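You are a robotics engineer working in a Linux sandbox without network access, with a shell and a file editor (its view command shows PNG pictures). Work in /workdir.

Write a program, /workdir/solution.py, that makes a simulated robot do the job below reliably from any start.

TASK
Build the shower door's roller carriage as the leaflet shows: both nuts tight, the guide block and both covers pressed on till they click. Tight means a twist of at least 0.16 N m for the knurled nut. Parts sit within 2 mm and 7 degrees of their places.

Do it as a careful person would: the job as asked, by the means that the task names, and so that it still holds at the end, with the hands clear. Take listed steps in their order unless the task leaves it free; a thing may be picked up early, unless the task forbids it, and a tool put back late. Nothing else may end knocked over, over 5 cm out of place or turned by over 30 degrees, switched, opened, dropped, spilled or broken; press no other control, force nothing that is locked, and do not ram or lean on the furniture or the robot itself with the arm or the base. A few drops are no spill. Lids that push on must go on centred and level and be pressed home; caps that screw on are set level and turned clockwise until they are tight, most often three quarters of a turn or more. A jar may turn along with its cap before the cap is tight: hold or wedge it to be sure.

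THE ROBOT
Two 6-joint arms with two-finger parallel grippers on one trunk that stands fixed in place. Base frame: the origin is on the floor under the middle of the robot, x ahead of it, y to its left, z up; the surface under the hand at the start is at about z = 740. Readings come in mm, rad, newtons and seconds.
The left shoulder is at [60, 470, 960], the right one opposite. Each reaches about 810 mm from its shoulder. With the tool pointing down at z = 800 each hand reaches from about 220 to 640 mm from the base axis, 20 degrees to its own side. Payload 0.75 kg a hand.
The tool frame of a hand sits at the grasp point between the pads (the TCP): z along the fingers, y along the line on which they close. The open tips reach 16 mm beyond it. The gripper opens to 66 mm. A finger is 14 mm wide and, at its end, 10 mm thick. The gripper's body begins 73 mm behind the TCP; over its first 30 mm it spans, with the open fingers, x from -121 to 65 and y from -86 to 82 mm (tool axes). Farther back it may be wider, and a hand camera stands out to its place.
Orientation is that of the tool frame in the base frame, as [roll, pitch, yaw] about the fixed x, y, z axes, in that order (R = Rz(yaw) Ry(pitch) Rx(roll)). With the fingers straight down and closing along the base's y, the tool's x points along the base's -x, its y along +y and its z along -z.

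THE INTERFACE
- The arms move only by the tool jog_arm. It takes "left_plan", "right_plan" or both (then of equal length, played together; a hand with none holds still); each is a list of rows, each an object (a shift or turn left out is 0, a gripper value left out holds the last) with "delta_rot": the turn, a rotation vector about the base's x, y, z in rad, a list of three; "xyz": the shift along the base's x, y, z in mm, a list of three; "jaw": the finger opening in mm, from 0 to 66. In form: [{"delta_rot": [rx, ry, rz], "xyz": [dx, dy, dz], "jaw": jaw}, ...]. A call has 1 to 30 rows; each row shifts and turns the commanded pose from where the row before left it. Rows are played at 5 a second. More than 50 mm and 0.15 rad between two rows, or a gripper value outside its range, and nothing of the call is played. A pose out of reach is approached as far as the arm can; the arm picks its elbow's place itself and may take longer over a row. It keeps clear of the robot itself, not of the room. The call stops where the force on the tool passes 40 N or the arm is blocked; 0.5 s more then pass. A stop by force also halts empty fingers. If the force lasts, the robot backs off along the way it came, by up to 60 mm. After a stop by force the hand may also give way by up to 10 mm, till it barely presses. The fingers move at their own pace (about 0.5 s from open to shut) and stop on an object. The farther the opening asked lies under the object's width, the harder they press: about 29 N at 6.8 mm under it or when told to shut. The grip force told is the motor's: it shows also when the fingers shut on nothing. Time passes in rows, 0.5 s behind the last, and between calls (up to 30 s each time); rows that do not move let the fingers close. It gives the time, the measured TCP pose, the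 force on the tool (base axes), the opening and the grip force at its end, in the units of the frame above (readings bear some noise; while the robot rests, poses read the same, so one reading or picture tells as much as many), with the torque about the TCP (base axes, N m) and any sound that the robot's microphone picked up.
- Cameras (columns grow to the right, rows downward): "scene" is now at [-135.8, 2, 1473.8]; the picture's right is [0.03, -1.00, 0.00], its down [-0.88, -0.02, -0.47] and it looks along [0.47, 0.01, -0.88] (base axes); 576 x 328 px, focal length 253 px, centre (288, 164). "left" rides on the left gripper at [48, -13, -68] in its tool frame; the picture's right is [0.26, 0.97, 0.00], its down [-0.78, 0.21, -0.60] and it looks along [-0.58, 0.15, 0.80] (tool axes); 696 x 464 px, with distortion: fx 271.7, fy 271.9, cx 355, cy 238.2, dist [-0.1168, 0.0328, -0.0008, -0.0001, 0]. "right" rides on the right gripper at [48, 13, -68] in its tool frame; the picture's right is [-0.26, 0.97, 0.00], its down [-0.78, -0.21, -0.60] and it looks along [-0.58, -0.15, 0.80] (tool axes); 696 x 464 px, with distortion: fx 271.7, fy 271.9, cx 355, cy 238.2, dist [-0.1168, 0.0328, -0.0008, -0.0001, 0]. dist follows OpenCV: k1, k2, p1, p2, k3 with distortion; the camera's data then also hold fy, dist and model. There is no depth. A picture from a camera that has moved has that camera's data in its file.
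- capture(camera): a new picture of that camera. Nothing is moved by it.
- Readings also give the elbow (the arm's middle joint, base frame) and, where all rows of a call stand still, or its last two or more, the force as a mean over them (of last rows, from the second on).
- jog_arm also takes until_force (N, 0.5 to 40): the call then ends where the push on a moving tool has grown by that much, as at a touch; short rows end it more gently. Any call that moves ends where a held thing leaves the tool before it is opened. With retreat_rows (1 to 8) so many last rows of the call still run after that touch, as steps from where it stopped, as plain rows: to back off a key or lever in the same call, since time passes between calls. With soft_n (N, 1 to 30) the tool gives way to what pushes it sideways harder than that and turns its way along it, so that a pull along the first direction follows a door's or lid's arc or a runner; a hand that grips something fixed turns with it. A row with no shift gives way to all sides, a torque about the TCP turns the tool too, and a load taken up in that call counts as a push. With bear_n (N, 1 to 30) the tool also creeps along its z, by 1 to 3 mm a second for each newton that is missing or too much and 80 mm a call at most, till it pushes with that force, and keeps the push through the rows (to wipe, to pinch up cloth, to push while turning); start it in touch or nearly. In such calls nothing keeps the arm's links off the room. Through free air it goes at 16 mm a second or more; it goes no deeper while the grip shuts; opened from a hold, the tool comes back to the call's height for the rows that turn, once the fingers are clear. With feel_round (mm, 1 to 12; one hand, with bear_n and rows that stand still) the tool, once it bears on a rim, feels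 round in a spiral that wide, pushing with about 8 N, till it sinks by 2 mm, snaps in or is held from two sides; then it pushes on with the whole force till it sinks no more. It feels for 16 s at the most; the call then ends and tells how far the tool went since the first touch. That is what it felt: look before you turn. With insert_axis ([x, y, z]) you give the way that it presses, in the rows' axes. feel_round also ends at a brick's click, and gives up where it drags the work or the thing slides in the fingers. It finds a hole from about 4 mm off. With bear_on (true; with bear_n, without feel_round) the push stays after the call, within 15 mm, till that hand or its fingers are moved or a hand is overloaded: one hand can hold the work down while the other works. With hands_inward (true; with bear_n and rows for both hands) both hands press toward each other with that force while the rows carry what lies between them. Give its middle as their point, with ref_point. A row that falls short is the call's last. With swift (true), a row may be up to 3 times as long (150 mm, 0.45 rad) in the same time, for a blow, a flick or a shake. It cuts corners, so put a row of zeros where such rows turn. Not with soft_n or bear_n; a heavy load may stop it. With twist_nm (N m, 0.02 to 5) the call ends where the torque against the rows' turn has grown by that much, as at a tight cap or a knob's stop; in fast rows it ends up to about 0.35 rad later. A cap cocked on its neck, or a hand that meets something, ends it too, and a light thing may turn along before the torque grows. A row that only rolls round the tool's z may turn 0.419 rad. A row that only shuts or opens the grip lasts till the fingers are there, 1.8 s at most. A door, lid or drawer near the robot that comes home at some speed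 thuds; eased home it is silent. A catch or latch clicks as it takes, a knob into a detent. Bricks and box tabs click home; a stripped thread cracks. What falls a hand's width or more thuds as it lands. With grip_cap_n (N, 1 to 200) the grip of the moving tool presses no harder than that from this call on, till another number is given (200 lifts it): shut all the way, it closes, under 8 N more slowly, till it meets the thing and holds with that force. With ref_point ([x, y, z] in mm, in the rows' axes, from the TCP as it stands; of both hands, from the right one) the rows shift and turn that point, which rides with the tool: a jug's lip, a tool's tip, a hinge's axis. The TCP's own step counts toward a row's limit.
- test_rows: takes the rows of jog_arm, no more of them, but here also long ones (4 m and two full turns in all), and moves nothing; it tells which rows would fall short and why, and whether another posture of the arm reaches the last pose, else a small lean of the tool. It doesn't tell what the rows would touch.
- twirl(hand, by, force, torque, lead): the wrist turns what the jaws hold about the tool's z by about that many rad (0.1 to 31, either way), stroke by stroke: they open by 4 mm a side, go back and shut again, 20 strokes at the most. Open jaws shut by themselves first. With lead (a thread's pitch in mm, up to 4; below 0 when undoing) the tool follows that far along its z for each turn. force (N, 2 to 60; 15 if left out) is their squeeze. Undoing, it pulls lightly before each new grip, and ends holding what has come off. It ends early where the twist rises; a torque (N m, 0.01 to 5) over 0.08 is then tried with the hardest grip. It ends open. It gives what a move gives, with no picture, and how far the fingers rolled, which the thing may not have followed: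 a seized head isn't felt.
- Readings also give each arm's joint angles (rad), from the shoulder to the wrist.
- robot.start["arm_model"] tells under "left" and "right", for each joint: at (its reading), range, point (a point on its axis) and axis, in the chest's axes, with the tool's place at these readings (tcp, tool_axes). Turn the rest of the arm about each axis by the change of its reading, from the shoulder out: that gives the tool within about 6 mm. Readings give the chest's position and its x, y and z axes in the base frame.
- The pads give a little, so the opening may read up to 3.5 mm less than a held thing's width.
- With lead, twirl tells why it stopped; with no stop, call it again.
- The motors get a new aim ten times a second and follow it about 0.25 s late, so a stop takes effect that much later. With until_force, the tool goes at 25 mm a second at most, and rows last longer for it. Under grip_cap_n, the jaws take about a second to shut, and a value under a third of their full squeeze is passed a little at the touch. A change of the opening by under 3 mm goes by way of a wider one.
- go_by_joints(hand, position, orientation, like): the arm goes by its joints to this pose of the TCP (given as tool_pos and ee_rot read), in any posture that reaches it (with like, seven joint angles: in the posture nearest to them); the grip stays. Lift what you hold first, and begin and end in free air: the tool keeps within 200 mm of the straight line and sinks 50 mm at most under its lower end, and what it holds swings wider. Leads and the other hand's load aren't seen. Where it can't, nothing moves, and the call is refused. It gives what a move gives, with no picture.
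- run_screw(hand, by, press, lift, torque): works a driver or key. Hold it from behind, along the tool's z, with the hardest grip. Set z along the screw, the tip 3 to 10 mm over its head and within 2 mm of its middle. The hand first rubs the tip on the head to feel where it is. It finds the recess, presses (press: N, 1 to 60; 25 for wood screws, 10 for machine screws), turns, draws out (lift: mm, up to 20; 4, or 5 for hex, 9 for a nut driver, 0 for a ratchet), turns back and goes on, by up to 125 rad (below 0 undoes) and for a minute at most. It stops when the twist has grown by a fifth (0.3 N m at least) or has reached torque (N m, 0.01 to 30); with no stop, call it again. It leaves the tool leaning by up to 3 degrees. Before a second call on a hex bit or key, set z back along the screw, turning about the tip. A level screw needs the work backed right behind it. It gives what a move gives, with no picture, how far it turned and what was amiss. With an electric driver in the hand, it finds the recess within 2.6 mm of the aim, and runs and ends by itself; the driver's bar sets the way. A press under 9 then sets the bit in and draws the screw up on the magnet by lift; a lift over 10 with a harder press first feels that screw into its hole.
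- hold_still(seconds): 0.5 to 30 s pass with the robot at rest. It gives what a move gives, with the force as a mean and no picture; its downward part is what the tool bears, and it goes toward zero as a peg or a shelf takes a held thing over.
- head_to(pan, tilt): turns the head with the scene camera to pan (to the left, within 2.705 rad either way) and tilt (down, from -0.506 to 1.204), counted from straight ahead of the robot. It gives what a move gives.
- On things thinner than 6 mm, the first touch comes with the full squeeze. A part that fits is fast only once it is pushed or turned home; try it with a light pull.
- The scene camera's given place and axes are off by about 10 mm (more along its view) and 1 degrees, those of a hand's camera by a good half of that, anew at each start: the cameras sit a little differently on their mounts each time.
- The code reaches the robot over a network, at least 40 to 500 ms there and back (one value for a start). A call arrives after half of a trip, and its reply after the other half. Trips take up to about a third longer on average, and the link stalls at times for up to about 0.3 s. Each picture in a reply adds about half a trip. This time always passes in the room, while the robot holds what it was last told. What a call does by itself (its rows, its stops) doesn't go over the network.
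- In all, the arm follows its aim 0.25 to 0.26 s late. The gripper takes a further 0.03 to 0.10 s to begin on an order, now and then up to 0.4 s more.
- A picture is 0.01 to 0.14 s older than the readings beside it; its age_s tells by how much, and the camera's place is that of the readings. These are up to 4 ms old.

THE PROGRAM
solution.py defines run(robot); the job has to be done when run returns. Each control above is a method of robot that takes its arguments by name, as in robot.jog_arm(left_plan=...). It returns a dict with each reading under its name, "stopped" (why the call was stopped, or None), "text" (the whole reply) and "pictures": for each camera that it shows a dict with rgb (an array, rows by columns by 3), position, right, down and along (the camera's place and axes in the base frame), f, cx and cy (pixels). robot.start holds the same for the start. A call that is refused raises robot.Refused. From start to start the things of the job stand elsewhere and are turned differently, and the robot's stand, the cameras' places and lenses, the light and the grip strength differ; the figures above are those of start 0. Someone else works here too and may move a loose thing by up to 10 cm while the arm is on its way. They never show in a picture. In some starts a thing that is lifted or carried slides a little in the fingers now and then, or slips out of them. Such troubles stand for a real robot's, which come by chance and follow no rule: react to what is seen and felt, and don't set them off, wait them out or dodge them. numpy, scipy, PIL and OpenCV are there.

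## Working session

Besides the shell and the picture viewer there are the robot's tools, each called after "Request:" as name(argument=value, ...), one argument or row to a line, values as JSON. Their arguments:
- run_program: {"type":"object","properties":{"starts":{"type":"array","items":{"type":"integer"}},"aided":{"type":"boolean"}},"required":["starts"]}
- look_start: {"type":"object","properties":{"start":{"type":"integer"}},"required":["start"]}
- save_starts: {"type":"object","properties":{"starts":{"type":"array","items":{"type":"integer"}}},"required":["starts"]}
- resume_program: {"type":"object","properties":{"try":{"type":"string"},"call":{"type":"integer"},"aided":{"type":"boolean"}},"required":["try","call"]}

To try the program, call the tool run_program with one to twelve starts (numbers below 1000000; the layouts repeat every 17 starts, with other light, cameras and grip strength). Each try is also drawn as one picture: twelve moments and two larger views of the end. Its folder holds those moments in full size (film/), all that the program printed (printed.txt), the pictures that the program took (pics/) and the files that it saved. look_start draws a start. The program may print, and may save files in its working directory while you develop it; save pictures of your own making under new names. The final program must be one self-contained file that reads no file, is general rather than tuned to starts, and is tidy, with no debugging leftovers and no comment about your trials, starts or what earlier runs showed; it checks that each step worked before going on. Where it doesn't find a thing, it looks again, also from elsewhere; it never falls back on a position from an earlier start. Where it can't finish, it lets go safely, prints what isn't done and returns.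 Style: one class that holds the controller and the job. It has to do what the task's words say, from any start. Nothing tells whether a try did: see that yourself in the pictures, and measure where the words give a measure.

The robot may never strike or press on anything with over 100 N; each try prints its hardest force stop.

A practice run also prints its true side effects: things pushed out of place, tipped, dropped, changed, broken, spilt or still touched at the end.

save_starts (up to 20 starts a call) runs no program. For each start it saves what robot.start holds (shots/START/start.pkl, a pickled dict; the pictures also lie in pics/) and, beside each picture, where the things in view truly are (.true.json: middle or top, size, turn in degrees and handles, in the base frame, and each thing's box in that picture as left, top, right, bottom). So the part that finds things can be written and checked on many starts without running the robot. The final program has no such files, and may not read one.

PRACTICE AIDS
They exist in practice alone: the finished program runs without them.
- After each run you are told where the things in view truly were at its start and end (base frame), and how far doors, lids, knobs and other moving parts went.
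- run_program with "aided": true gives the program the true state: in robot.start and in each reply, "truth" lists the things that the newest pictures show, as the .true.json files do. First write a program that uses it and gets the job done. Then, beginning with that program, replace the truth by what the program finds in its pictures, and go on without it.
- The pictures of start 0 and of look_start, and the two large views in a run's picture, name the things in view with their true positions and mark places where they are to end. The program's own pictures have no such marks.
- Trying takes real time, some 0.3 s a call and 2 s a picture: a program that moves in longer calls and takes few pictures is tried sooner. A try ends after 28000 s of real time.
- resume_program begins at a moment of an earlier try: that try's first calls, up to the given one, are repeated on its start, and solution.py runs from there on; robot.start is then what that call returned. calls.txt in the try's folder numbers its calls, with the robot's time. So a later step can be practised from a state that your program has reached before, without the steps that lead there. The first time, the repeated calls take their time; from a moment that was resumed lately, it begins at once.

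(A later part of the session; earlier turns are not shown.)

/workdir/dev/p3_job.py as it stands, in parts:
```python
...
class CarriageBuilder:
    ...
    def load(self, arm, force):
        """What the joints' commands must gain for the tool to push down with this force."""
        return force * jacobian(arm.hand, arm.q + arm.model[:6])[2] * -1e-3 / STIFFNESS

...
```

```bash
cd /workdir/dev; sed -n 1,330p p3_job.py
```

```text
class Unfinished(Exception):
    """A step that could not be done."""


class CarriageBuilder:
    """Drives both arms and builds the carriage."""

    def __init__(self, robot):
        self.robot = robot
        self.arms = [SimpleNamespace(hand=hand, mount=drawn_mount(hand), model=np.zeros(15),
                                     sag=SAG.copy(), adrift=True, held=None) for hand in HANDS]
        self.take_readings(robot.start)
        for arm in self.arms:
            arm.command = arm.read
            arm.told_mount = np.linalg.inv(arm.read) @ camera_pose(robot.start["pictures"][arm.hand])
        self.plate = None
        self.front = None
        self.loose = []
        self.fitted = []
        self.sightings = []

    # ------------------------------------------------------------ the arms' model

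    def take_readings(self, reply):
        self.reply = reply
        for arm in self.arms:
            axes = Rotation.from_euler("xyz", reply[f"{arm.hand}_ee_rot"]).as_matrix()
            arm.read = pose_of(reply[f"{arm.hand}_tool_pos"], axes)
            arm.q = inverse(arm.hand, arm.read)
            arm.opening = reply[f"{arm.hand}_width"]

    def tool(self, arm, q=None, model=None):
        """The true pose of the tool at these joint readings."""
        q, model = arm.q if q is None else q, arm.model if model is None else model
        return nudged(forward(arm.hand, q + model[:6]), model[6:9])

    def camera(self, arm, q, model=None):
        model = arm.model if model is None else model
        return self.tool(arm, q, model) @ nudged(np.eye(4), model[9:]) @ arm.mount

    def joints(self, arm, pose):
        """The joint readings at which the tool truly has this pose."""
        return inverse(arm.hand, nudged(pose, -arm.model[6:9])) - arm.model[:6]

    def reaches(self, arm, pose, limit=REACH):
        q = self.joints(arm, pose)
        stretch = np.linalg.norm(wrist_of(arm.hand, nudged(pose, -arm.model[6:9])))
        return (240.0 < stretch < limit and q[1] < 1.15 and q[2] > 0.4 and abs(q[3]) < 1.2
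                and 0.3 < q[4] < 2.1 and abs(q[5]) < 2.85)

    def within_reach(self, arm, pose, limit=REACH - 4.0):
        """The pose, drawn level towards the shoulder as far as the arm needs."""
        wrist = wrist_of(arm.hand, nudged(pose, -arm.model[6:9]))
        out = np.hypot(*wrist[:2])
        room = np.clip(out, 200.0, np.sqrt(limit ** 2 - wrist[2] ** 2))
        return nudged(pose, np.r_[wrist[:2] * (room / out - 1), 0.0])

    def outward(self, arm, pose):
        return heading(pose[:3, 3] - SHOULDER[arm.hand])

    # ------------------------------------------------------------ moving

    def commanded(self, arm):
        return inverse(arm.hand, arm.command)

    def play(self, arm, commands, jaw=None, rest=3):
        """Sends the arm through these commanded joint angles and lets it rest for some rows.

        Tells whether it was stopped on the way.
        """
        rows = []
        for command in commands + commands[-1:] * rest:
            pose = forward(arm.hand, command)
            step = difference(pose, arm.command)
            count = int(max(np.linalg.norm(step[:3]) / 48.0, np.linalg.norm(step[3:]) / 0.145)) + 1
            rows += [{"xyz": list(step[:3] / count), "delta_rot": list(step[3:] / count)}] * count
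            arm.command = pose
        if jaw is not None:
            rows = [dict(row, jaw=float(np.clip(jaw, 0.0, OPEN))) for row in rows]
        for first in range(0, len(rows), 30):
            self.take_readings(self.robot.jog_arm(**{f"{arm.hand}_plan": rows[first:first + 30]}))
            if self.reply["stopped"] or "out of reach" in self.reply["text"]:
                arm.command, arm.adrift = arm.read, True
                self.anchor(arm)
                return True
        return False

    def anchor(self, arm):
        """Sets the command to where the arm is, if it is not known exactly. Needs free air."""
        if arm.adrift:
            pose, angles = arm.read, self.reply[f"{arm.hand}_joint angles"]
            try:
                self.take_readings(self.robot.go_by_joints(
                    hand=arm.hand, position=list(pose[:3, 3]), like=angles,
                    orientation=list(Rotation.from_matrix(pose[:3, :3]).as_euler("xyz"))))
            except self.robot.Refused:
                return
            arm.command, arm.adrift = pose, False

    def follow(self, arm, poses, jaw=None, pace=40.0, free=True):
        """Moves the tool along straight lines, leading each joint by what its friction takes."""
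        command, at, commands = self.commanded(arm), arm.q, []
        start, origin = self.tool(arm), arm.q
        run = np.zeros(6)
        for pose in poses:
            goal = self.joints(arm, pose)
            step = difference(pose, start)
            count = int(max(np.linalg.norm(step[:3]) / pace, np.abs(goal - origin).max() / 0.12,
                            np.linalg.norm(step[3:]) / 0.12)) + 1
            for share in np.arange(1, count + 1) / count:
                axes = self.tool(arm, origin + share * (goal - origin))[:3, :3]
                q = self.joints(arm, pose_of(start[:3, 3] + share * step[:3], axes))
                moving = np.abs(q - at) > JOINT_STEP
                lead = arm.sag + np.sign(q - at) * FRICTION
                if not commands:
                    commands.append(np.where(moving, self.edge_of_slip(arm, q > at), command))
                run = np.where(moving, np.where(run * (q - at) > 0, run, 0.0) + q - at, run)
                command, at = np.where(moving, q + lead, command), np.where(moving, q, at)
                commands.append(command)
            start, origin = pose, goal
        stopped = self.play(arm, commands, jaw)
        if free and not stopped:
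            arm.sag += 0.5 * np.where(np.abs(run) > 0.015, np.clip(at - arm.q, -0.03, 0.03), 0.0)
        return stopped

    def edge_of_slip(self, arm, rising, share=0.75):
        """The commands at which the joints are just about to turn up or down."""
        command, rest = self.commanded(arm), arm.q + arm.sag
        return np.where(rising, np.maximum(command, rest + share * FRICTION),
                        np.minimum(command, rest - share * FRICTION))

    def settle(self, arm, pose, sideways=0.7, upright=1.0, tries=6):
        """Corrects the joints until the tool is this near to the pose, sideways and in height."""
        goal = self.joints(arm, pose)
        for _ in range(tries):
            off = difference(self.tool(arm), pose)
            if np.hypot(*off[:2]) < sideways and abs(off[2]) < upright and np.linalg.norm(off[3:]) < 0.015:
                return True
            miss = goal - arm.q
            command = self.edge_of_slip(arm, miss > 0) + 0.9 * miss
            self.play(arm, [np.where(np.abs(miss) > JOINT_STEP, command, self.commanded(arm))])
        return False

    def travel(self, arm, pose, height, jaw=None):
        """Goes up to this height of the TCP, across, and down to the pose."""
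        for other in self.arms:
            if other is not arm:
                self.park(other)
        here = self.tool(arm)
        if min(here[0, 3], pose[0, 3]) < SLAB_FRONT + 65.0:
            height = max(height, SLAB_TOP + 36.0)
        self.anchor(arm)
        way = [self.within_reach(arm, nudged(end, UP * (height - end[2, 3])))
               for end in (here, pose) if end[2, 3] < height - 3.0]
        return self.follow(arm, way + [pose], jaw)

    def park(self, arm):
        rest = pose_of((340.0, np.sign(SHOULDER[arm.hand][1]) * 420.0, 1000.0), pointing_down(0.0))
        here = self.tool(arm)
        if distance(here, rest) > 40.0 or here[2, 3] < 960.0:
            self.anchor(arm)
            above = self.within_reach(arm, nudged(here, UP * max(0.0, 880.0 - here[2, 3])))
            self.follow(arm, [above, rest])

    def set_jaw(self, arm, opening):
        self.play(arm, [self.commanded(arm)], opening, rest=2)

    # ------------------------------------------------------------ seeing

    def look(self, arm):
        picture = self.robot.capture(camera=arm.hand)["pictures"][arm.hand]
        view = SimpleNamespace(
            arm=arm, opening=arm.opening, image=np.float32(picture["rgb"]), dist=picture["dist"],
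            q=inverse(arm.hand, camera_pose(picture) @ np.linalg.inv(arm.told_mount)),
            focal=np.array([picture["f"], picture["fy"]]), centre=np.array([picture["cx"], picture["cy"]]))
        return self.prepare(view)

    def prepare(self, view):
        """Gives a view its pose, masks the fingers in it and evens out its brightness."""
        view.pose = view.arm.mount
        view.free = np.pad(np.ones(np.array(view.image.shape[:2]) - 6, np.float32), 3)
        for hull in FINGER_HULLS:
            for side in (-1, 1):
                mask_out(view, finger_points(hull, view.opening, side))
        view.pose = self.camera(view.arm, view.q)
        wood = wood_colour(view)
        view.image, view.wood = view.image * (150.0 / wood.mean()), wood * (150.0 / wood.mean())
        return view

    def measure_mount(self, arm, views):
        """Finds where the camera truly sits on the hand from the fingers' edges."""
        doubt = np.array([6.0, 6.0, 6.0, 0.008, 0.008, 0.008])
        bare = [SimpleNamespace(**{**vars(view), "pose": arm.mount, "free": np.ones_like(view.free)})
                for view in views]
        steps = np.arange(-18.0, 18.1, 1.5)
        shifts = grid(steps, steps, steps).reshape(-1, 3)
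        scores = sum(shift_scores(view, finger_outline(view.opening), np.eye(4), shifts, True)
                     for view in bare)
        start = pose_of(shifts[scores.argmax()])
        information, pull = np.diag(doubt ** -2.0), np.zeros(6)
        for view in bare:
            fit = fit_outline(view, lambda eye: finger_outline(view.opening), np.eye(4), doubt,
                              (6, 4, 2, 2), start, rising=True)
            if fit.match > 0.5:
                information += fit.information
                pull += fit.information @ difference(fit.pose, np.eye(4))
        arm.mount = np.linalg.inv(nudged(np.eye(4), np.linalg.solve(information, pull))) @ arm.mount

    def viewpoint(self, arm, target, yaw, lean, away):
        """A tool pose from which the camera sees the target above the fingertips."""
        camera = pose_of(rotation=pointing_down(yaw, lean)) @ arm.mount
        seen = apply(camera, away * np.array([0.0, -0.34, 0.94]))
        return self.within_reach(arm, pose_of(target - seen, pointing_down(yaw, lean)))

    def fit_plate(self, view, guess, rough):
        """The plate near the guess, the right way round, or None. Rough allows for a poor model."""
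        fitted = [(part.kind, part.place, PARTS[part.kind].seat) for part in self.fitted]
        outline = plate_outline(fitted, peg=not rough and not fitted)
        doubt = (10.0, 10.0, 10.0, 0.06, 0.06, 0.1) if rough else (3.0, 3.0, 0.7, 0.003, 0.003, 0.05)
        fit = fit_outline(view, outline, guess, doubt, (8, 6, 4, 2.5, 2, 2))
        return fit if fit.seen > (0.3 if rough else 0.12) and fit.match > 0.45 else None

    def search_plate(self, view, rough):
        """The plate anywhere in the view, with its peg on the side where it shows best."""
        for guess in find_plate(view):
            fit = self.fit_plate(view, guess, rough)
            if fit:
                ways = [fit.pose, fit.pose @ pose_of(rotation=rot_z(np.pi))]
                mark = part_outline("block") if self.fitted else peg_outline
                spot = pose_of((*PEG, PLATE_TOP)) if self.fitted else np.eye(4)
                matches = [fit_outline(view, mark, way @ spot, [0.3] * 3 + [0.001] * 3, (1.5,)).match
                           for way in ways]
                fit.pose, fit.sure = ways[np.argmax(matches)], abs(matches[0] - matches[1])
                return fit
        return None

    # ------------------------------------------------------------ calibration and survey

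    def add_sighting(self, view, fit, thing):
        """Keeps a fit, in the camera's own axes, for the calibration."""
        information = fit.information.copy()
        if thing.kind != "plate":
            information[3:], information[:, 3:] = 0.0, 0.0
        ray = fit.pose[:3, 3] - view.pose[:3, 3]
        floor = np.diag([0.7, 0.7, 0.7, 0.018, 0.018, 0.004] if thing.kind == "plate" else [0.3] * 6) ** 2
        floor[:3, :3] += np.outer(ray, ray) * (0.003 if thing.kind == "plate" else 0.02) ** 2
        information = information @ np.linalg.inv(np.eye(6) + floor @ information)
        axes = np.kron(np.eye(2), view.pose[:3, :3])
        self.sightings.append(SimpleNamespace(
            arm=view.arm, q=view.q, thing=thing, pose=np.linalg.inv(view.pose) @ fit.pose,
            information=axes.T @ information @ axes))

    def calibrate(self):
        """Fits both arms' models and the things' places to all sightings."""
        things = list({id(seen.thing): seen.thing for seen in self.sightings}.values())
        column = {id(arm): 15 * i for i, arm in enumerate(self.arms)}
        column.update({id(thing): 30 + 3 * i for i, thing in enumerate(things)})
        prior = np.r_[MODEL_DOUBT, MODEL_DOUBT, np.tile((100.0, 100.0, 1.0), len(things))] ** -2.0
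        for scale in (40.0, 15.0, 6.0, 3.0, 3.0, 3.0):
            normal = np.diag(prior)
            pull = -prior * np.r_[self.arms[0].model, self.arms[1].model, np.zeros(3 * len(things))]
            for seen in self.sightings:
                arm, first = seen.arm, column[id(seen.thing)]
                camera = self.camera(arm, seen.q)
                pose = camera @ seen.pose
                slope = np.zeros((6, len(prior)))
                for i, step in enumerate(1e-3 * np.diag(MODEL_DOUBT)):
                    moved = self.camera(arm, seen.q, arm.model + step) @ seen.pose
                    slope[:, column[id(arm)] + i] = difference(moved, pose) / step[i]
                slope[(0, 1, 5), (first, first + 1, first + 2)] = -1.0
                miss = difference(seen.thing.pose, pose)
                miss[5] = wrap(miss[5], np.pi)
                axes = np.kron(np.eye(2), camera[:3, :3])
                weight = axes @ seen.information @ axes.T
                seen.miss = np.sqrt(abs(miss @ weight @ miss))
                weight /= 1 + (seen.miss / scale) ** 2
                normal += slope.T @ weight @ slope
                pull += slope.T @ weight @ miss
            step = np.linalg.solve(normal, pull)
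            for arm in self.arms:
                arm.model = arm.model + step[column[id(arm)]:][:15]
            for thing in things:
                x, y, yaw = step[column[id(thing)]:][:3]
                thing.pose = nudged(thing.pose, (x, y, 0.0, 0.0, 0.0, yaw))

    def sweep(self, arm, spots, yaw=0.0, height=930.0):
        """Views of this arm's half of the table."""
        side = np.sign(SHOULDER[arm.hand][1])
        for i, (x, y, lean) in enumerate(spots):
            pose = self.within_reach(arm, pose_of((x, side * y, height), pointing_down(side * yaw, lean)))
            self.travel(arm, pose, min(height, 880.0), jaw=(OPEN, 25.0, OPEN)[min(i, 2)])
            yield self.look(arm)

    def study_plate(self, arm):
        """Looks at the plate from several sides, which shows how the arm's readings are off."""
        views, count = [], 0
        for yaw, lean, away in ((-1.7, 0.0, 220.0), (-0.9, 0.0, 190.0), (-0.3, -0.25, 200.0),
                                (0.3, 0.25, 200.0), (0.9, 0.0, 190.0), (1.7, 0.0, 220.0),
                                (0.5, 0.0, 260.0), (-0.5, 0.1, 260.0)):
            yaw += self.outward(arm, self.plate.pose)
            self.travel(arm, self.viewpoint(arm, self.plate.pose[:3, 3], yaw, lean, away), 850.0, OPEN)
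            views.append(self.look(arm))
            fit = self.search_plate(views[-1], rough=True)
            if fit and distance(fit.pose, self.plate.pose) < 70.0:
                self.plate.votes += fit.sure * np.sign(fit.pose[:3, 0] @ self.plate.pose[:3, 0])
                self.add_sighting(views[-1], fit, self.plate)
                self.calibrate()
                count += 1
            if count >= 5 and len(views) >= 6:
                break
        return views

    def note_parts(self, view):
        """Adds the parts that show in a view to the list of loose parts; gives (fit, part) pairs."""
        noted = []
        for fit in find_parts(view):
            if self.off_plate(fit.pose[:3, 3]) < 0.0:
                continue
            part = next((part for part in self.loose
                         if part.kind == fit.kind and distance(part.pose, fit.pose) < 25.0), None)
            if part is None:
                part = SimpleNamespace(kind=fit.kind, pose=level(fit.pose), evidence=0.0)
                self.loose.append(part)
            part.evidence += (fit.match - 0.4) * 250.0 / np.linalg.norm(fit.pose[:3, 3] - view.pose[:3, 3])
            noted.append((fit, part))
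        return noted

    def off_plate(self, points):
```

```bash
cd /workdir/dev; sed -n 330,640p p3_job.py
```

```text
    def off_plate(self, points):
        """How far these points lie outside the plate, seen from above."""
        local = apply(np.linalg.inv(self.plate.pose), points)
        return (np.abs(local[..., :2]) - PLATE_HALF).max(-1)

    def survey(self):
        """Calibrates the cameras and the arms, and finds the plate and the parts."""
        views = []
        for arm in self.arms:
            own = list(self.sweep(arm, SURVEY))
            self.measure_mount(arm, own)
            views += [self.prepare(view) for view in own]
        fits = [fit for fit in (self.search_plate(view, rough=True) for view in views) if fit]
        if not fits:
            raise Unfinished("the plate was not found")
        best = max(fits, key=lambda fit: fit.seen * fit.match)
        self.plate = SimpleNamespace(kind="plate", pose=level(best.pose), votes=0.0)
        near_views = [view for arm in self.arms[::-1] for view in self.study_plate(arm)]
        if self.plate.votes < 0:
            self.plate.pose = self.plate.pose @ pose_of(rotation=rot_z(np.pi))
        self.map_parts(views, near_views)
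        self.front = min(part.pose[0, 3] for part in self.loose + [self.plate]
                         if part is self.plate or part.evidence > 0.5) + 10.0
        self.front = max(self.front, SLAB_FRONT + 90.0)

    def map_parts(self, views, near_views):
        """Finds the parts in the views, and calibrates on them too."""
        for view in views:
            view.pose = self.camera(view.arm, view.q)
            for fit, part in self.note_parts(view):
                self.add_sighting(view, fit, part)
        self.calibrate()
        for reach in (8.0, 3.2):
            self.sightings = [seen for seen in self.sightings if seen.thing is self.plate]
            for view in views + near_views:
                view.pose = self.camera(view.arm, view.q)
                for part in self.loose:
                    if part.evidence > 0.35 and distance(part.pose, view.pose) < 260.0:
                        fit = fit_part(view, part.kind, part.pose, reach, sink=3.0)
                        if fit.seen > 0.7 and fit.match > 0.55 and looks_like(view, part.kind, fit.pose):
                            self.add_sighting(view, fit, part)
            self.calibrate()

    # ------------------------------------------------------------ planning

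    def on_plate(self, place, height):
        return self.plate.pose @ pose_of((*place, height))

    def obstacles(self, ignore=None):
        """What stands on the table, as rows of x, y, radius and top height."""
        posts = [(place, 5.0, AXLE_TOP) for place in AXLES] + [(PEG, 6.0, PEG_TOP)]
        posts += [(part.place, extent(part.kind), PARTS[part.kind].seat + PARTS[part.kind].height)
                  for part in self.fitted]
        rows = [(*self.on_plate(place, 0.0)[:2, 3], radius, top) for place, radius, top in posts
                if place != ignore]
        rows += [(*part.pose[:2, 3], extent(part.kind), PARTS[part.kind].height)
                 for part in self.loose if part is not ignore and part.evidence > 0.35]
        return np.array(rows)

    def clearance(self, points, obstacles):
        """The least gap between these points and the obstacles, the plate or the slab."""
        height = points[:, 2] - TABLE
        beside = np.linalg.norm(points[:, None, :2] - obstacles[:, :2], axis=-1) - obstacles[:, 2]
        slab = np.max([points[:, 0] - SLAB_FRONT, SLAB_LOW - points[:, 2], points[:, 2] - SLAB_TOP], axis=0)
        return min(np.maximum(beside, height[:, None] - obstacles[:, 3]).min(), slab.min(),
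                   np.maximum(self.off_plate(points), height - PLATE_TOP + 6.0).min())

    def gap_for(self, kind):
        """How far the fingers open to go round a part."""
        return min(OPEN, 2 * PARTS[kind].radius + 16.0)

    def grasp_pose(self, kind, pose, yaw, lean):
        """The tool's pose when it holds a part that stands at this pose."""
        axes = pointing_down(yaw, lean)
        tips = PARTS[kind].tips + 5.0 * abs(np.sin(lean))
        across = 1.0 if kind == "nut" else PAD_MIDDLE
        return pose_of(pose[:3, 3] + tips * UP - axes @ (across, 0.0, TIP), axes)

    def best_grasp(self, arm, kind, pose, lean, ignore, tool_at=None):
        """The yaw at which the hand best gets at a part standing at this pose, or None.

        tool_at gives the tool's pose for a yaw, if it is not that of a plain grasp.
        """
        outward = self.outward(arm, pose)
        yaws = (heading(pose[:, 0]) + np.arange(4) * np.pi / 2 if kind == "block"
                else outward + np.arange(-12, 12) * np.pi / 12)
        points, wide = hand_points(self.gap_for(kind)), hand_points(OPEN)
        obstacles, options = self.obstacles(ignore), []
        for yaw in yaws:
            tool = tool_at(yaw) if tool_at else self.grasp_pose(kind, pose, yaw, lean)
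            if self.reaches(arm, tool, REACH - 3.0):
                gap = min(self.clearance(apply(tool, points), obstacles),
                          self.clearance(apply(drawn_back(tool, 30.0), wide), obstacles),
                          apply(tool, BODY)[:, 2].min() - TABLE - 5.0)
                score = min(gap, 5.0) + 0.3 * min(gap, 14.0) - 0.8 * abs(wrap(yaw - outward))
                if pose[2, 3] > TABLE + 5.0:
                    score += 2.0 * abs(np.sin(yaw - heading(self.plate.pose[:, 0])))
                options.append(SimpleNamespace(arm=arm, yaw=yaw, lean=lean, gap=gap, score=score))
        return max(options, key=lambda option: option.score, default=None)

    def plan_relay(self, part, takers):
        """How to move a part to a free spot that one of the takers reaches upright."""
        obstacles, radius = self.obstacles(part), extent(part.kind)
        spots = grid(np.arange(self.front, 530.0, 12.0), np.arange(-300.0, 301.0, 12.0), [TABLE]).reshape(-1, 3)
        room = np.minimum((np.linalg.norm(spots[:, None, :2] - obstacles[:, :2], axis=-1)
                           - obstacles[:, 2]).min(1), self.off_plate(spots)) - radius
        out = {arm.hand: np.linalg.norm(spots[:, :2] - SHOULDER[arm.hand][:2], axis=1) for arm in self.arms}
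        spare = REACH - 15.0 - np.min([out[arm.hand] for arm in takers], axis=0)
        plans = []
        for arm in self.arms:
            for lean in LEANS:
                grasp = self.best_grasp(arm, part.kind, part.pose, lean, part)
                usable = ((room > 15.0) & (spare > 0.0)
                          & (out[arm.hand] < REACH - 12.0 + 185.0 * abs(np.sin(lean))))
                if grasp is None or not usable.any():
                    continue
                merit = (0.2 * np.minimum(room, 45.0) + 0.05 * np.minimum(spare, 30.0)
                         - 0.008 * np.linalg.norm(spots - part.pose[:3, 3], axis=1))
                for index in sorted(np.flatnonzero(usable), key=lambda i: -merit[i])[:3]:
                    yaw = self.outward(arm, pose_of(spots[index])) + (2.5 if lean < 0 else 0.0)
                    spot = pose_of(spots[index], rot_z(yaw))
                    put = self.best_grasp(arm, part.kind, spot, lean, part)
                    if put:
                        score = min(grasp.score, put.score) + merit[index] - 8.0 * abs(lean)
                        plans.append(SimpleNamespace(grasp=grasp, spot=spot, score=score))
        return max(plans, key=lambda plan: plan.score, default=None)

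    # ------------------------------------------------------------ picking up and putting down

    def spot_part(self, view, part, reach):
        """Measures a loose part near its known place; tells whether it is there."""
        fit = fit_part(view, part.kind, level(part.pose), reach, sink=0.03)
        if fit.seen < 0.45 or fit.match < 0.45 or not looks_like(view, part.kind, fit.pose):
            return False
        part.pose = level(fit.pose, fit.pose[2, 3])
        return True

    def pick(self, part, grasp):
        """Takes a loose part and lifts it; tells whether the hand holds it."""
        arm, kind = grasp.arm, part.kind

        def tool_at(height):
            yaw = grasp.yaw
            if kind == "block":
                yaw += wrap(heading(part.pose[:, 0]) - yaw, np.pi / 2)
            return drawn_back(self.grasp_pose(kind, part.pose, yaw, grasp.lean), height)

        above = PARTS[kind].height - PARTS[kind].tips
        self.travel(arm, self.within_reach(arm, tool_at(above + 24.0)), CRUISE, OPEN)
        if not self.spot_part(self.look(arm), part, 8.8):
            part.evidence = 0.0
            return False
        self.follow(arm, [tool_at(above + 5.0)], self.gap_for(kind), pace=12.0)
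        self.settle(arm, tool_at(above + 5.0), 1.5, 3.0, tries=3)
        self.follow(arm, [tool_at(0.5)], pace=6.0)
        there = self.spot_part(self.look(arm), part, 3.2)
        if there:
            self.settle(arm, tool_at(0.0), 0.9, 0.8)
            self.set_jaw(arm, 2 * PARTS[kind].radius - 10.0)
            arm.held = SimpleNamespace(kind=kind, pose=np.linalg.inv(self.tool(arm)) @ part.pose)
        if not there or not self.holds(arm):
            self.let_go(arm, kind)
            return False
        self.loose = [other for other in self.loose if other is not part]
        self.follow(arm, [self.within_reach(arm, tool_at(30.0))], pace=12.0)
        return self.holds(arm)

    def holds(self, arm):
        return arm.held is not None and -5.0 < arm.opening - 2 * PARTS[arm.held.kind].radius < 2.5

    def let_go(self, arm, kind, rise=40.0):
        """Opens the fingers and lifts them clear."""
        arm.held = None
        self.set_jaw(arm, self.gap_for(kind))
        self.follow(arm, [self.within_reach(arm, drawn_back(self.tool(arm), rise), REACH)], pace=12.0)

    def measure_held(self, view):
        """Measures how the part sits in the fingers and masks it in the view; tells whether it shows."""
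        held, tool = view.arm.held, self.tool(view.arm, view.q)
        local = SimpleNamespace(**{**vars(view), "pose": np.linalg.inv(tool) @ view.pose})
        outline, guess = part_outline(held.kind), held.pose.copy()
        guess[1, 3] = 0.0
        steps = np.arange(-4.0, 4.1, 0.5)
        shifts = grid(steps, [-0.5, 0.0, 0.5], steps).reshape(-1, 3)
        scores = shift_scores(local, outline(apply(np.linalg.inv(guess), local.pose[:3, 3])), guess, shifts)
        start = nudged(guess, shifts[np.argmax(scores * (1 - 0.01 * np.linalg.norm(shifts, axis=1)))])
        doubt = (2.0, 0.5, 0.1, 0.005, 0.005, 0.02)
        fit = fit_outline(local, outline, guess, doubt, (4, 3, 2, 2), start)
        if fit.match > 0.4:
            held.pose = fit.pose
        rims = [circle((0, 0), extent(held.kind) + 1.5, z, 12)[:, :3] for z in (-1.0, PARTS[held.kind].height)]
        mask_out(view, apply(tool @ held.pose, np.vstack(rims)))
        return fit.match > 0.4

    def carrying(self, arm, pose, yaw):
        """The tool's pose, turned to about this yaw, that puts the held part at this pose."""
        grip = np.linalg.inv(arm.held.pose)
        spin = yaw + np.pi / 2 - heading((pose @ grip)[:, 1])
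        if arm.held.kind == "block":
            spin -= wrap(spin, np.pi / 2)
        return pose @ pose_of(rotation=rot_z(spin)) @ grip

    def carry(self, arm, tool):
        """Carries the held part to this tool pose, just high enough to clear what lies between."""
        here = self.tool(arm)
        hang = here[2, 3] - (here @ arm.held.pose)[2, 3]
        way = np.linspace(here[:3, 3], tool[:3, 3], 40)
        height = AXLE_TOP if self.off_plate(way).min() < 50.0 else PARTS["block"].height
        self.travel(arm, tool, TABLE + height + 12.0 + hang)
        return self.holds(arm)

    def relay(self, part, plan):
        """Moves a part to the planned spot; tells whether it is now there."""
        arm, kind, lean = plan.grasp.arm, part.kind, plan.grasp.lean
        if not self.pick(part, plan.grasp):
            return False
        put = self.best_grasp(arm, kind, plan.spot, lean, None)

        def tool_at(height):
            return self.carrying(arm, nudged(plan.spot, height * UP), put.yaw)

        if not self.carry(arm, self.within_reach(arm, tool_at(30.0))):
            return False
        self.measure_held(self.look(arm))
        self.follow(arm, [tool_at(5.0)], pace=12.0)
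        self.settle(arm, tool_at(5.0), 2.0, 2.0, tries=2)
        self.follow(arm, [tool_at(-1.5)], pace=4.0, free=False)
        part.pose = level(self.tool(arm) @ arm.held.pose)
        self.loose.append(part)
        self.let_go(arm, kind)
        return True

    # ------------------------------------------------------------ fitting

    def find_place(self, arm, place, yaw, height):
        """Looks past the held part at the plate; gives the pose of the place on it, or None."""
        kind = arm.held.kind
        ahead = rot_z(yaw)[:, 0] * (14.0 + 0.9 * PARTS[kind].radius)
        tool = self.carrying(arm, nudged(self.on_plate(place, height), ahead), yaw)
        if not self.carry(arm, self.within_reach(arm, tool)):
            return None
        view = self.look(arm)
        self.measure_held(view)
        fit = self.fit_plate(view, self.plate.pose, rough=False)
        if fit is None:
            return None
        self.plate.pose = level(fit.pose)
        return level(fit.pose @ pose_of((*place, 0.0)), (fit.pose @ (*place, 0.0, 1.0))[2])

    def foot(self, arm):
        return (self.tool(arm) @ arm.held.pose)[:3, 3]

    def load(self, arm, force):
        """What the joints' commands must gain for the tool to push down with this force."""
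        return force * jacobian(arm.hand, arm.q + arm.model[:6])[2] * -1e-3 / STIFFNESS

    def ease(self, arm, points, force=0.0):
        """Moves the held part's foot through these nearby points by the shoulder and the wrist alone,
        and then pushes down."""
        used = [1, 3, 4]
        slope = jacobian(arm.hand, arm.q + arm.model[:6])
        slope = slope[:3] + np.cross(slope[3:].T, self.foot(arm) - self.tool(arm)[:3, 3]).T
        at, lead, commands = arm.q, np.zeros(6), []
        for point in points:
            q = arm.q.copy()
            q[used] += np.linalg.solve(slope[:, used], point - self.foot(arm))
            moving = np.abs(q - at) > JOINT_STEP
            lead, at = np.where(moving, np.sign(q - at) * FRICTION, lead), np.where(moving, q, at)
            commands.append(at + arm.sag + lead)
        if force:
            commands += [commands[-1] + self.load(arm, share * force) for share in (0.0, 0.33, 0.67, 1.0)]
        self.play(arm, commands)
        if not force:
            arm.sag += 0.25 * np.where(lead != 0.0, np.clip(at - arm.q, -0.008, 0.008), 0.0)

    def enter(self, arm, mouth, capture):
        """Pecks at the top of a post until the held part slips onto it; tells whether it did.

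        Each miss makes the spots around it less likely, and the next peck goes to the likeliest.
        """
        steps = np.arange(-5.0, 5.01, 0.25)
        spots = grid(steps, steps, [0.0])[:, :, 0]
        odds = (1 + ((spots @ self.tool(arm)[:3, :2] / (1.2, 0.9)) ** 2).sum(-1) / 4) ** -3.0
        for _ in range(24):
            aim = mouth + spots[np.unravel_index(cv2.GaussianBlur(odds, (0, 0), 3.0).argmax(), odds.shape)]
            for _ in range(3):
                off = self.foot(arm) - aim
                if off[2] > 2.0 and np.hypot(*off[:2]) < 0.9:
                    break
                self.ease(arm, [np.r_[self.foot(arm)[:2], aim[2] + 3.5], aim + 4.0 * UP])
            self.ease(arm, [aim + 3.0 * UP, aim + UP, aim - 0.5 * UP], force=4.0)
            off = self.foot(arm) - mouth
            if off[2] < -4.0:
                return True
            away = np.linalg.norm(spots[..., :2] - off[:2], axis=-1)
            odds *= 1.0 - 0.85 / (1.0 + np.exp((away - capture) / 0.3))
        return False

    def press(self, arm, tool, force):
        """Pushes down with this force towards a tool pose just below."""
        goal = self.joints(arm, tool) + arm.sag
        lead = np.clip(self.load(arm, 1.0) * STIFFNESS / 0.1, -1.0, 1.0) * FRICTION
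        start, end = self.commanded(arm), goal + lead + self.load(arm, force)
        count = int(np.abs(end - start).max() / 0.012) + 1
        self.play(arm, [start + (end - start) * share for share in np.arange(1, count + 1) / count])
```

```bash
cd /workdir/dev; for f in mk.py dbg.py dbgc.py e7.py e8.py off.py; do echo "#### $f"; cat $f; done
```

```text
#### mk.py
import sys,base64,re
src=''.join(open('/workdir/dev/'+f).read() for f in('p1_geom.py','p2_vision.py','p3_job.py'))
if len(sys.argv)>1:
    src+=open('/workdir/dev/dbg.py').read()
    st='None'
    if len(sys.argv)>2: st=repr((int(re.findall(r'state_(\d+)',sys.argv[2])[0]),base64.b64encode(open(sys.argv[2],'rb').read()).decode()))
    src+='\nSTATE='+st+'\n'+open('/workdir/dev/dbgc.py').read()+open('/workdir/dev/'+sys.argv[1]).read()
compile(src,'s','exec'); open('/workdir/solution.py','w').write(src); print(len(src.splitlines()),'lines')
#### dbg.py


# ================================================================ DEBUG WRAPPER
import pickle, time, base64, traceback, copy
np.set_printoptions(precision=2, suppress=True, linewidth=200)


class Spy:
    def __init__(s, robot):
        s.r = robot; s.start = robot.start; s.Refused = robot.Refused; s.log = []; s.n = 0; s.truth = robot.start.get('truth'); s.tag = ''
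    def __getattr__(s, name):
        def call(**k):
            o = getattr(s.r, name)(**k); s.n += 1
            if o.get('truth'): s.truth = o['truth']
            d = {a: b for a, b in o.items() if a != 'pictures'}; d.update(n=s.n, call=name, args=k, tag=s.tag); s.log.append(d)
            if o.get('stopped'): print(f'[{s.n}] STOPPED', o['stopped'])
            for l in o['text'].splitlines():
                if 'sound' in l.lower() or 'heard' in l.lower() or 'short' in l.lower(): print(f'[{s.n}]', l[:200])
            return o
        return call


def overlay(v, items, name, zoom=2):
    im = cv2.resize(np.clip(v.image[..., ::-1], 0, 255).astype(np.uint8), None, fx=zoom, fy=zoom, interpolation=cv2.INTER_CUBIC)
    for outline, pose, col in items:
        P = apply(pose, outline(apply(np.linalg.inv(pose), v.pose[:3, 3]))[:, :3])
        if len(P):
            for u in project(v, P)[shows(v, P)]: cv2.circle(im, tuple(np.round((u + .5) * zoom - .5).astype(int)), 1, col, -1)
    cv2.imwrite(name + '.jpg', im, [1, 88])


def checkpoint(b, label=''):
    d = {k: v for k, v in vars(b).items() if k != 'robot'}; d['reply'] = {k: v for k, v in b.reply.items() if k != 'pictures'}
    pickle.dump(d, open(f'state_{b.robot.n}.pkl', 'wb')); print(f'[{b.robot.n}] checkpoint {label}')


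def near_truth(b, kind, pose):
    T = [t for t in (b.robot.truth or []) if kind in t['name'].split()]
    return min(T, key=lambda t: np.linalg.norm(np.array(t['centre'][:2]) - pose[:2, 3])) if T else None


def run(robot):
    spy = Spy(robot)
    if STATE:
        b = Dbg.__new__(Dbg); vars(b).update(pickle.loads(base64.b64decode(STATE[1]))); spy.n = STATE[0]; b.robot = spy
    else: b = Dbg(spy)
    t = time.process_time()
    try:
        main(b)
    except Exception:
        traceback.print_exc(file=__import__('sys').stdout)
    print('calls', spy.n, 'cpu %.0f' % (time.process_time() - t))
    pickle.dump(spy.log, open('log.pkl', 'wb'))
#### dbgc.py
class Dbg(CarriageBuilder):
    def say(s,*a): print(f'[{s.robot.n}]',*a)
    def spot_part(s,view,part,reach):
        old=part.pose; ok=super().spot_part(view,part,reach); f=fit_part(view,part.kind,level(old),reach,.03)
        s.say('spot',part.kind,ok,'m%.2f s%.2f'%(f.match,f.seen),(part.pose-old)[:3,3],'z %.1f'%(part.pose[2,3]-740),'in tool',(np.linalg.inv(s.tool(view.arm,view.q))@part.pose)[:3,3])
        overlay(view,[(part_outline(part.kind),f.pose,(0,0,255))],f'v{s.robot.n}_spot'); return ok
    def measure_held(s,view):
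        free=view.free.copy(); old=view.arm.held.pose; ok=super().measure_held(view); h=view.arm.held
        s.say('held',h.kind,ok,h.pose[:3,3],difference(h.pose,old)*[1,1,1,57,57,57],'w',view.arm.opening)
        overlay(SimpleNamespace(**{**vars(view),'free':free}),[(part_outline(h.kind),s.tool(view.arm,view.q)@h.pose,(0,0,255))],f'v{s.robot.n}_held'); return ok
    def fit_plate(s,view,guess,rough):
        f=super().fit_plate(view,guess,rough)
        if not rough:
            s.say('plate',None if f is None else ('m%.2f s%.2f'%(f.match,f.seen),difference(f.pose,guess)*[1,1,1,57,57,57]))
            overlay(view,[(plate_outline([(p.kind,p.place,PARTS[p.kind].seat) for p in s.fitted]),f.pose if f else guess,(0,0,255))],f'v{s.robot.n}_plate')
        return f
    def settle(s,arm,pose,*a,**k):
        n=s.robot.n; e0=difference(s.tool(arm),pose)[:3]; ok=super().settle(arm,pose,*a,**k)
        s.say('settle',ok,s.robot.n-n,e0,'->',difference(s.tool(arm),pose)*[1,1,1,57,57,57]); return ok
    def rel(s,kind,place):
        "truth of the part nearest to the place, relative to the true plate"
        P=[t for t in s.robot.truth or [] if 'plate' in t['name']]; t=near_truth(s,kind,s.on_plate(place,0))
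        if not P or not t: return None
        T=pose_of((*P[0]['centre'][:2],740),rot_z(np.radians(P[0]['yaw'])))
        return 'true %s foot %.0f tilt %s yaw %s plate %s %s'%(np.array(t['centre'][:2])-apply(T,(*place,0))[:2],t['foot_top_z'][0]-740,t['tilt'],t['yaw'],P[0]['centre'],P[0]['yaw'])
    def ease(s,arm,points,force=0.):
        super().ease(arm,points,force); s.say('  ease',force,'miss',s.foot(arm)-points[-1],'off',s.foot(arm)-s.mouth,'F',s.reply[arm.hand+'_contact_force'],s.rel(arm.held.kind,s.place) if force else '')
    def enter(s,arm,mouth,*a):
        s.mouth=mouth; n=s.robot.n; ok=super().enter(arm,mouth,*a); s.say('enter',ok,s.robot.n-n); return ok
    def press(s,arm,tool,force):
        super().press(arm,tool,force); s.say('  press',force,'off',s.foot(arm)-s.mouth,'F',s.reply[arm.hand+'_contact_force'],'w',arm.opening,s.rel(arm.held.kind,s.place))
#### e7.py
def main(b):
    arm=b.arms[1]; target,yaw=b.T
    for kind,place,top in (('block',PEG,22),('ring',AXLES[1],56),('bearing',AXLES[1],56),('wheel',AXLES[1],34)):
        P=PARTS[kind]; seat=b.on_plate(place,P.seat); b.place=place
        if kind!='block':
            opts=[(p,g) for p in b.loose if p.kind==kind and p.evidence>.5 for g in [b.best_grasp(arm,kind,p.pose,0.,p)] if g]
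            p,g=opts[0]; b.say('PICK',kind,b.pick(p,g))
            yaw=b.best_grasp(arm,kind,seat,0.,place).yaw
            target=b.find_place(arm,place,yaw,AXLE_TOP+22)
        at=lambda z:b.carrying(arm,nudged(target,z*UP),yaw)
        if kind!='block': b.follow(arm,[at(AXLE_TOP+10),at(top+5)],pace=10); b.settle(arm,at(top+5),1.5,2,3)
        b.T=(target,yaw); checkpoint(b,'hover '+kind)
        if not b.enter(arm,target[:3,3]+top*UP,1.2): return
        for i in range(12):
            z=b.foot(arm)[2]-target[2,3]
            if z<P.seat+4: break
            b.press(arm,at(max(z-6,P.seat)),2)
        for F in ((4,7,10,13,16,20) if kind=='block' else (4,)):
            b.press(arm,at(P.seat),F)
            if 'click' in b.reply['text']: break
        b.play(arm,[arm.q+arm.sag])
        b.let_go(arm,kind,70); b.fitted.append(SimpleNamespace(kind=kind,place=place)); b.fit_plate(b.look(arm),b.plate.pose,False); b.say(b.rel(kind,place)); checkpoint(b,'after '+kind)
#### e8.py
def main(b):
    arm=b.arms[1]; kind,place,top='nut',AXLES[1],56
    P=PARTS[kind]; seat=b.on_plate(place,P.seat); b.place=place
    opts=[(p,g) for p in b.loose if p.kind==kind and p.evidence>.5 for g in [b.best_grasp(arm,kind,p.pose,0.,p)] if g]
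    p,g=opts[0]; b.say('PICK',kind,b.pick(p,g))
    yaw=b.outward(arm,seat)+1.2
    target=b.find_place(arm,place,yaw,AXLE_TOP+22)
    at=lambda z:b.carrying(arm,nudged(target,z*UP),yaw)
    b.follow(arm,[at(AXLE_TOP+10),at(top+5)],pace=10); b.settle(arm,at(top+5),1.5,2,3)
    v=b.look(arm); b.measure_held(v); b.fit_plate(v,b.plate.pose,False)
    b.T=(target,yaw); checkpoint(b,'hover '+kind)
    b.mouth=m=target[:3,3]+top*UP
    for i in range(3):
        b.ease(arm,[m+4*UP])
        if np.hypot(*(b.foot(arm)-m)[:2])<.7: break
    b.ease(arm,[m+3*UP,m+UP,m-.5*UP],4); checkpoint(b,'touch')
    for i in range(6):
        u=b.commanded(arm); U=[u+[0,0,0,0,0,.1*k] for k in range(1,7)]
        b.play(arm,U); b.say('turn q6 %.2f lag %.3f'%(arm.q[5],b.commanded(arm)[5]-arm.q[5]),b.foot(arm)-m,b.reply['right_contact_force'],b.reply['right_moment'],arm.opening,b.rel(kind,place))
    checkpoint(b,'turned'); overlay(b.look(arm),[],'turned')
#### off.py
"""offline helpers"""
import sys; sys.path.insert(0,"/workdir/dev")
import pickle,glob,json,sys,time
exec(open('/workdir/dev/p1_geom.py').read()+open('/workdir/dev/p2_vision.py').read())
np.set_printoptions(precision=2,suppress=True,linewidth=220)
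import kin, vis
FM=pickle.load(open('/workdir/dev/finger.pkl','rb'))[1]
def oldview(rgb,tool,mount,w):
    img=rgb.astype(np.float32); v=SimpleNamespace(image=img,pose=tool@mount,focal=vis.F,centre=vis.C0,dist=vis.DIST,free=np.pad(np.ones((458,690),np.float32),3))
    for hull in FINGER_HULLS:
        for sd in(-1,1): mask_out(v,apply(tool,finger_points(hull,w,sd)))
    v.wood=wood_colour(v); g=150/v.wood.mean(); v.image*=g; v.wood*=g
    return v
def omount(s,h):
    x=FM[f'{s}{h}']; t,R=vis.nominal(h); return pose_of(t+x[:3],turn(x[3:])@R)
def draw(v,items,zoom=1,tint=True):
    im=np.clip(v.image[...,::-1],0,255).copy()
    if tint: im[v.free<.5]=im[v.free<.5]*.8+[40,0,0]
    im=cv2.resize(im.astype(np.uint8),None,fx=zoom,fy=zoom,interpolation=cv2.INTER_CUBIC if zoom>1 else cv2.INTER_AREA)
    for outline,pose,col in items:
        P=apply(pose,outline(apply(np.linalg.inv(pose),v.pose[:3,3]))[:,:3])
        for u in project(v,P)[shows(v,P)]: cv2.circle(im,tuple(np.round((u+.5)*zoom-.5).astype(int)),1 if zoom>1.5 else 0,col,-1)
    return im
def sheet(ims,n,f='/tmp/a.png'):
    ims=list(ims); ims+=[ims[0]*0]*(-len(ims)%n); cv2.imwrite(f,np.vstack([np.hstack(ims[i:i+n]) for i in range(0,len(ims),n)]))
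exec(open('/workdir/dev/p3_job.py').read())
def rd(d,h): return pose_of(d[h+'_tool_pos'],kin.rpy(d[h+'_ee_rot']))
def gaps(run,s):
    log=pickle.load(open(f'/workdir/runs/{run}/log.pkl','rb')); st=pickle.load(open(f'/workdir/shots/{s}/start.pkl','rb'))
    cmd={h:rd(st,h) for h in HANDS}; out=[]
    for d in log:
        if d['call']!='jog_arm': continue
        for h in HANDS:
            if h+'_plan' in d['args']:
                U=[inverse(h,cmd[h])]
                for r in d['args'][h+'_plan']: cmd[h]=nudged(cmd[h],np.r_[r.get('xyz',[0,0,0]),r.get('delta_rot',[0,0,0])]); U.append(inverse(h,cmd[h]))
                out.append(SimpleNamespace(h=h,n=d['n'],U=np.array(U),q=inverse(h,rd(d,h)),d=d))
    return out
def loadb(run,n=None):
    f=sorted(glob.glob(f'/workdir/runs/{run}/state_*.pkl'),key=lambda f:int(f.split('_')[-1][:-4]))[0] if n is None else f'/workdir/runs/{run}/state_{n}.pkl'
    b=CarriageBuilder.__new__(CarriageBuilder); vars(b).update(pickle.load(open(f,'rb'))); return b
def caps(run):
    log=pickle.load(open(f'/workdir/runs/{run}/log.pkl','rb')); fs=[f for f in sorted(glob.glob(f'/workdir/runs/{run}/pics/*.png'),key=lambda f:int(f.split('/')[-1].split('_')[0])) if not f.split('/')[-1].startswith('000')]
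    out={}; last=None; C=[d for d in log if d['call']=='capture']; fs=fs[len(fs)-len(C):]
    for d in log:
        if d['call']=='capture': out[d['n']]=SimpleNamespace(file=fs[len(out)],hand=d['args']['camera'],read=last,tag=d['tag'],truth=d.get('truth'))
        elif 'left_width' in d: last=d
    return out
def loadview(b,c):
    j=json.load(open(c.file[:-4]+'.json')); j['rgb']=cv2.imread(c.file)[...,::-1]; j['dist']=np.array(j['dist'])
    b.robot=SimpleNamespace(capture=lambda camera:{'pictures':{camera:j}}); arm=b.arms[HANDS.index(c.hand)]
    arm.opening=c.read[c.hand+'_width']; v=b.look(arm); arm.q=v.q; return v
def crop(v,items,centre,half,size=330):
    u=project(v,centre); s=half*272/np.linalg.norm(v.pose[:3,3]-centre); z=size/(2*s)
    M=np.array([[z,0,size/2-z*u[0]],[0,z,size/2-z*u[1]]]); im=cv2.warpAffine(np.clip(v.image[...,::-1],0,255).astype(np.uint8),M,(size,size),flags=cv2.INTER_CUBIC)
    for outline,pose,col in items:
        P=apply(pose,outline(apply(np.linalg.inv(pose),v.pose[:3,3]))[:,:3])
        for p in project(v,P)[shows(v,P)]: cv2.circle(im,tuple(np.round(M@np.r_[p,1]).astype(int)),1,col,-1)
    return im
```

```bash
cd /workdir; ls runs runs/017_start0 start0 start0/pics; cat runs/017_start0/printed.txt | tail -40; python3 -c "
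import json
d=json.load(open('shots/0/pics/000_scene.true.json'))
print(json.dumps(d)[:5000])
"
```

```text
runs:
002_start1
003_start1
004_start1
004_start11
005_start1
006_start1
007_start0
007_start1
007_start12
007_start5
008_start1
008_start3
008_start8
009_start0
009_start10
010_start10
011_start10
012_start10
013_start10
014_start0
015_start0
016_start0
017_start0

runs/017_start0:
calls.txt
film
film.png
log.pkl
pics
printed.txt
solution.py
state_209.pkl
state_211.pkl
state_217.pkl
turned.jpg
v200_spot.jpg
v203_spot.jpg
v207_held.jpg
v207_plate.jpg
v209_held.jpg
v209_plate.jpg

start0:
pics

start0/pics:
000_left.json
000_left.png
000_right.json
000_right.png
000_scene.json
000_scene.png
[200] spot nut True m0.91 s1.00 [ 0.01  0.91 -0.  ] z -0.0 in tool [ 0.12  0.19 54.64]
[201] settle True 0 [-0.52 -0.67 -0.89] -> [-0.52 -0.67 -0.89  0.   -0.13  0.25]
[203] spot nut True m0.90 s1.00 [-0.16 -0.29 -0.  ] z -0.0 in tool [ 0.52  0.1  22.35]
[203] settle True 0 [-0.35  0.07  0.53] -> [-0.35  0.07  0.53 -0.26 -0.1   0.24]
[205] PICK nut True
[207] held nut True [ 0.51 -0.49 22.33] [-0.64 -0.06  0.    0.01  0.14 -0.01] w 26.9
[207] plate ('m0.68 s0.74', array([-0.56, -1.07,  0.7 , -0.1 ,  0.16, -0.3 ]))
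[208] settle True 0 [ 1.05  0.05 -0.6 ] -> [ 1.05  0.05 -0.6   0.14  0.08  0.03]
[209] held nut True [ 0.56 -0.52 22.31] [ 0.05 -0.04 -0.02  0.05  0.11 -0.01] w 26.9
[209] plate ('m0.58 s0.56', array([ 0.21,  0.19, -0.09,  0.28, -0.42, -0.8 ]))
[209] checkpoint hover nut
[210]   ease 0.0 miss [-0.24  0.34  0.42] off [-0.24  0.34  4.42] F [3.5, 4.9, -1.8] 
[211]   ease 4 miss [ 0.38  0.76 -2.38] off [ 0.38  0.76 -2.88] F [-0.5, 1.5, 8.5] true [-0.45 -2.64] foot 54 tilt 0 yaw -15.0 plate [364.0, -115.0, 768.0] 159.0
[211] checkpoint touch
[212] turn q6 -0.61 lag 0.011 [-0.81 -0.9  -7.79] [-0.2, -0.4, 2.7] [0.15, -0.18, 0.08] 26.9 true [-1.14 -1.79] foot 49 tilt 0 yaw -49.0 plate [363.0, -116.0, 768.0] 160.0
[213] turn q6 -0.01 lag 0.006 [-1.1  -1.62 -8.36] [1.0, 0.4, 3.1] [0.13, -0.19, 0.08] 26.9 true [-0.83  0.07] foot 49 tilt 1 yaw -84.0 plate [363.0, -117.0, 768.0] 161.0
[214] turn q6 0.59 lag 0.005 [-1.17 -1.98 -8.95] [2.4, 3.2, 3.3] [-0.01, 0.06, -0.02] 26.9 true [-0.83 -0.93] foot 48 tilt 1 yaw -118.0 plate [363.0, -117.0, 768.0] 161.0
[215] turn q6 1.20 lag 0.003 [-1.83 -2.79 -9.39] [-0.1, 1.1, 1.6] [0.23, -0.13, 0.03] 26.9 true [ 0.17 -0.93] foot 48 tilt 1 yaw -153.0 plate [362.0, -117.0, 768.0] 161.0
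[216] turn q6 1.79 lag 0.008 [ -2.11  -2.93 -10.39] [3.8, 3.9, 3.2] [-0.24, 0.19, -0.01] 26.9 true [-0.83 -0.93] foot 47 tilt 1 yaw 173.0 plate [362.0, -117.0, 768.0] 161.0
[217] turn q6 2.39 lag 0.010 [ -2.39  -2.85 -10.86] [-1.9, -2.7, 1.5] [0.03, -0.13, 0.09] 26.9 true [ 0.17 -0.93] foot 46 tilt 1 yaw 139.0 plate [362.0, -117.0, 768.0] 161.0
[217] checkpoint turned
calls 218 cpu 1
{"time_s": 0.0, "things": [{"name": "carriage plate", "centre": [364.0, -115.0, 768.0], "size": [170.0, 58.0, 56.0], "yaw": 159.0, "tilt": 0, "foot_top_z": [740.0, 796.0], "box": [314, 113, 346, 158]}, {"name": "spacer ring", "centre": [535.0, -78.0, 745.0], "size": [19.0, 19.0, 10.0], "yaw": 0.0, "tilt": 0, "foot_top_z": [740.0, 750.0]}, {"name": "ball bearing", "centre": [339.0, 60.0, 747.0], "size": [29.0, 29.0, 14.0], "yaw": 34.0, "tilt": 0, "foot_top_z": [740.0, 754.0], "box": [274, 135, 283, 144]}, {"name": "grooved wheel", "centre": [456.0, 8.0, 749.0], "size": [56.0, 55.0, 18.0], "yaw": 159.0, "tilt": 0, "foot_top_z": [740.0, 758.0], "box": [287, 104, 303, 120]}, {"name": "spacer ring", "centre": [489.0, -223.0, 745.0], "size": [19.0, 19.0, 10.0], "yaw": 118.0, "tilt": 0, "foot_top_z": [740.0, 750.0]}, {"name": "ball bearing", "centre": [504.0, -126.0, 747.0], "size": [29.0, 29.0, 14.0], "yaw": -66.0, "tilt": 0, "foot_top_z": [740.0, 754.0], "box": [328, 98, 336, 107]}, {"name": "grooved wheel", "centre": [379.0, -244.0, 749.0], "size": [56.0, 55.0, 18.0], "yaw": 125.0, "tilt": 0, "foot_top_z": [740.0, 758.0], "box": [360, 123, 378, 139]}, {"name": "knurled nut", "centre": [473.0, 81.0, 747.0], "size": [27.0, 27.0, 14.0], "yaw": -146.0, "tilt": 0, "foot_top_z": [740.0, 754.0], "box": [271, 104, 279, 112]}, {"name": "axle cover", "centre": [463.0, 230.0, 750.0], "size": [35.0, 35.0, 21.0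], "yaw": -49.0, "tilt": 0, "foot_top_z": [740.0, 761.0], "box": [228, 104, 239, 115]}, {"name": "knurled nut", "centre": [449.0, -333.0, 747.0], "size": [27.0, 27.0, 14.0], "yaw": -120.0, "tilt": 0, "foot_top_z": [740.0, 754.0], "box": [388, 111, 397, 119]}, {"name": "axle cover", "centre": [476.0, 139.0, 750.0], "size": [35.0, 35.0, 21.0], "yaw": 166.0, "tilt": 0, "foot_top_z": [740.0, 761.0], "box": [254, 101, 264, 112]}, {"name": "guide block", "centre": [359.0, -394.0, 753.0], "size": [22.0, 22.0, 26.0], "yaw": -46.0, "tilt": 0, "foot_top_z": [740.0, 766.0], "box": [410, 131, 421, 142]}]}
```

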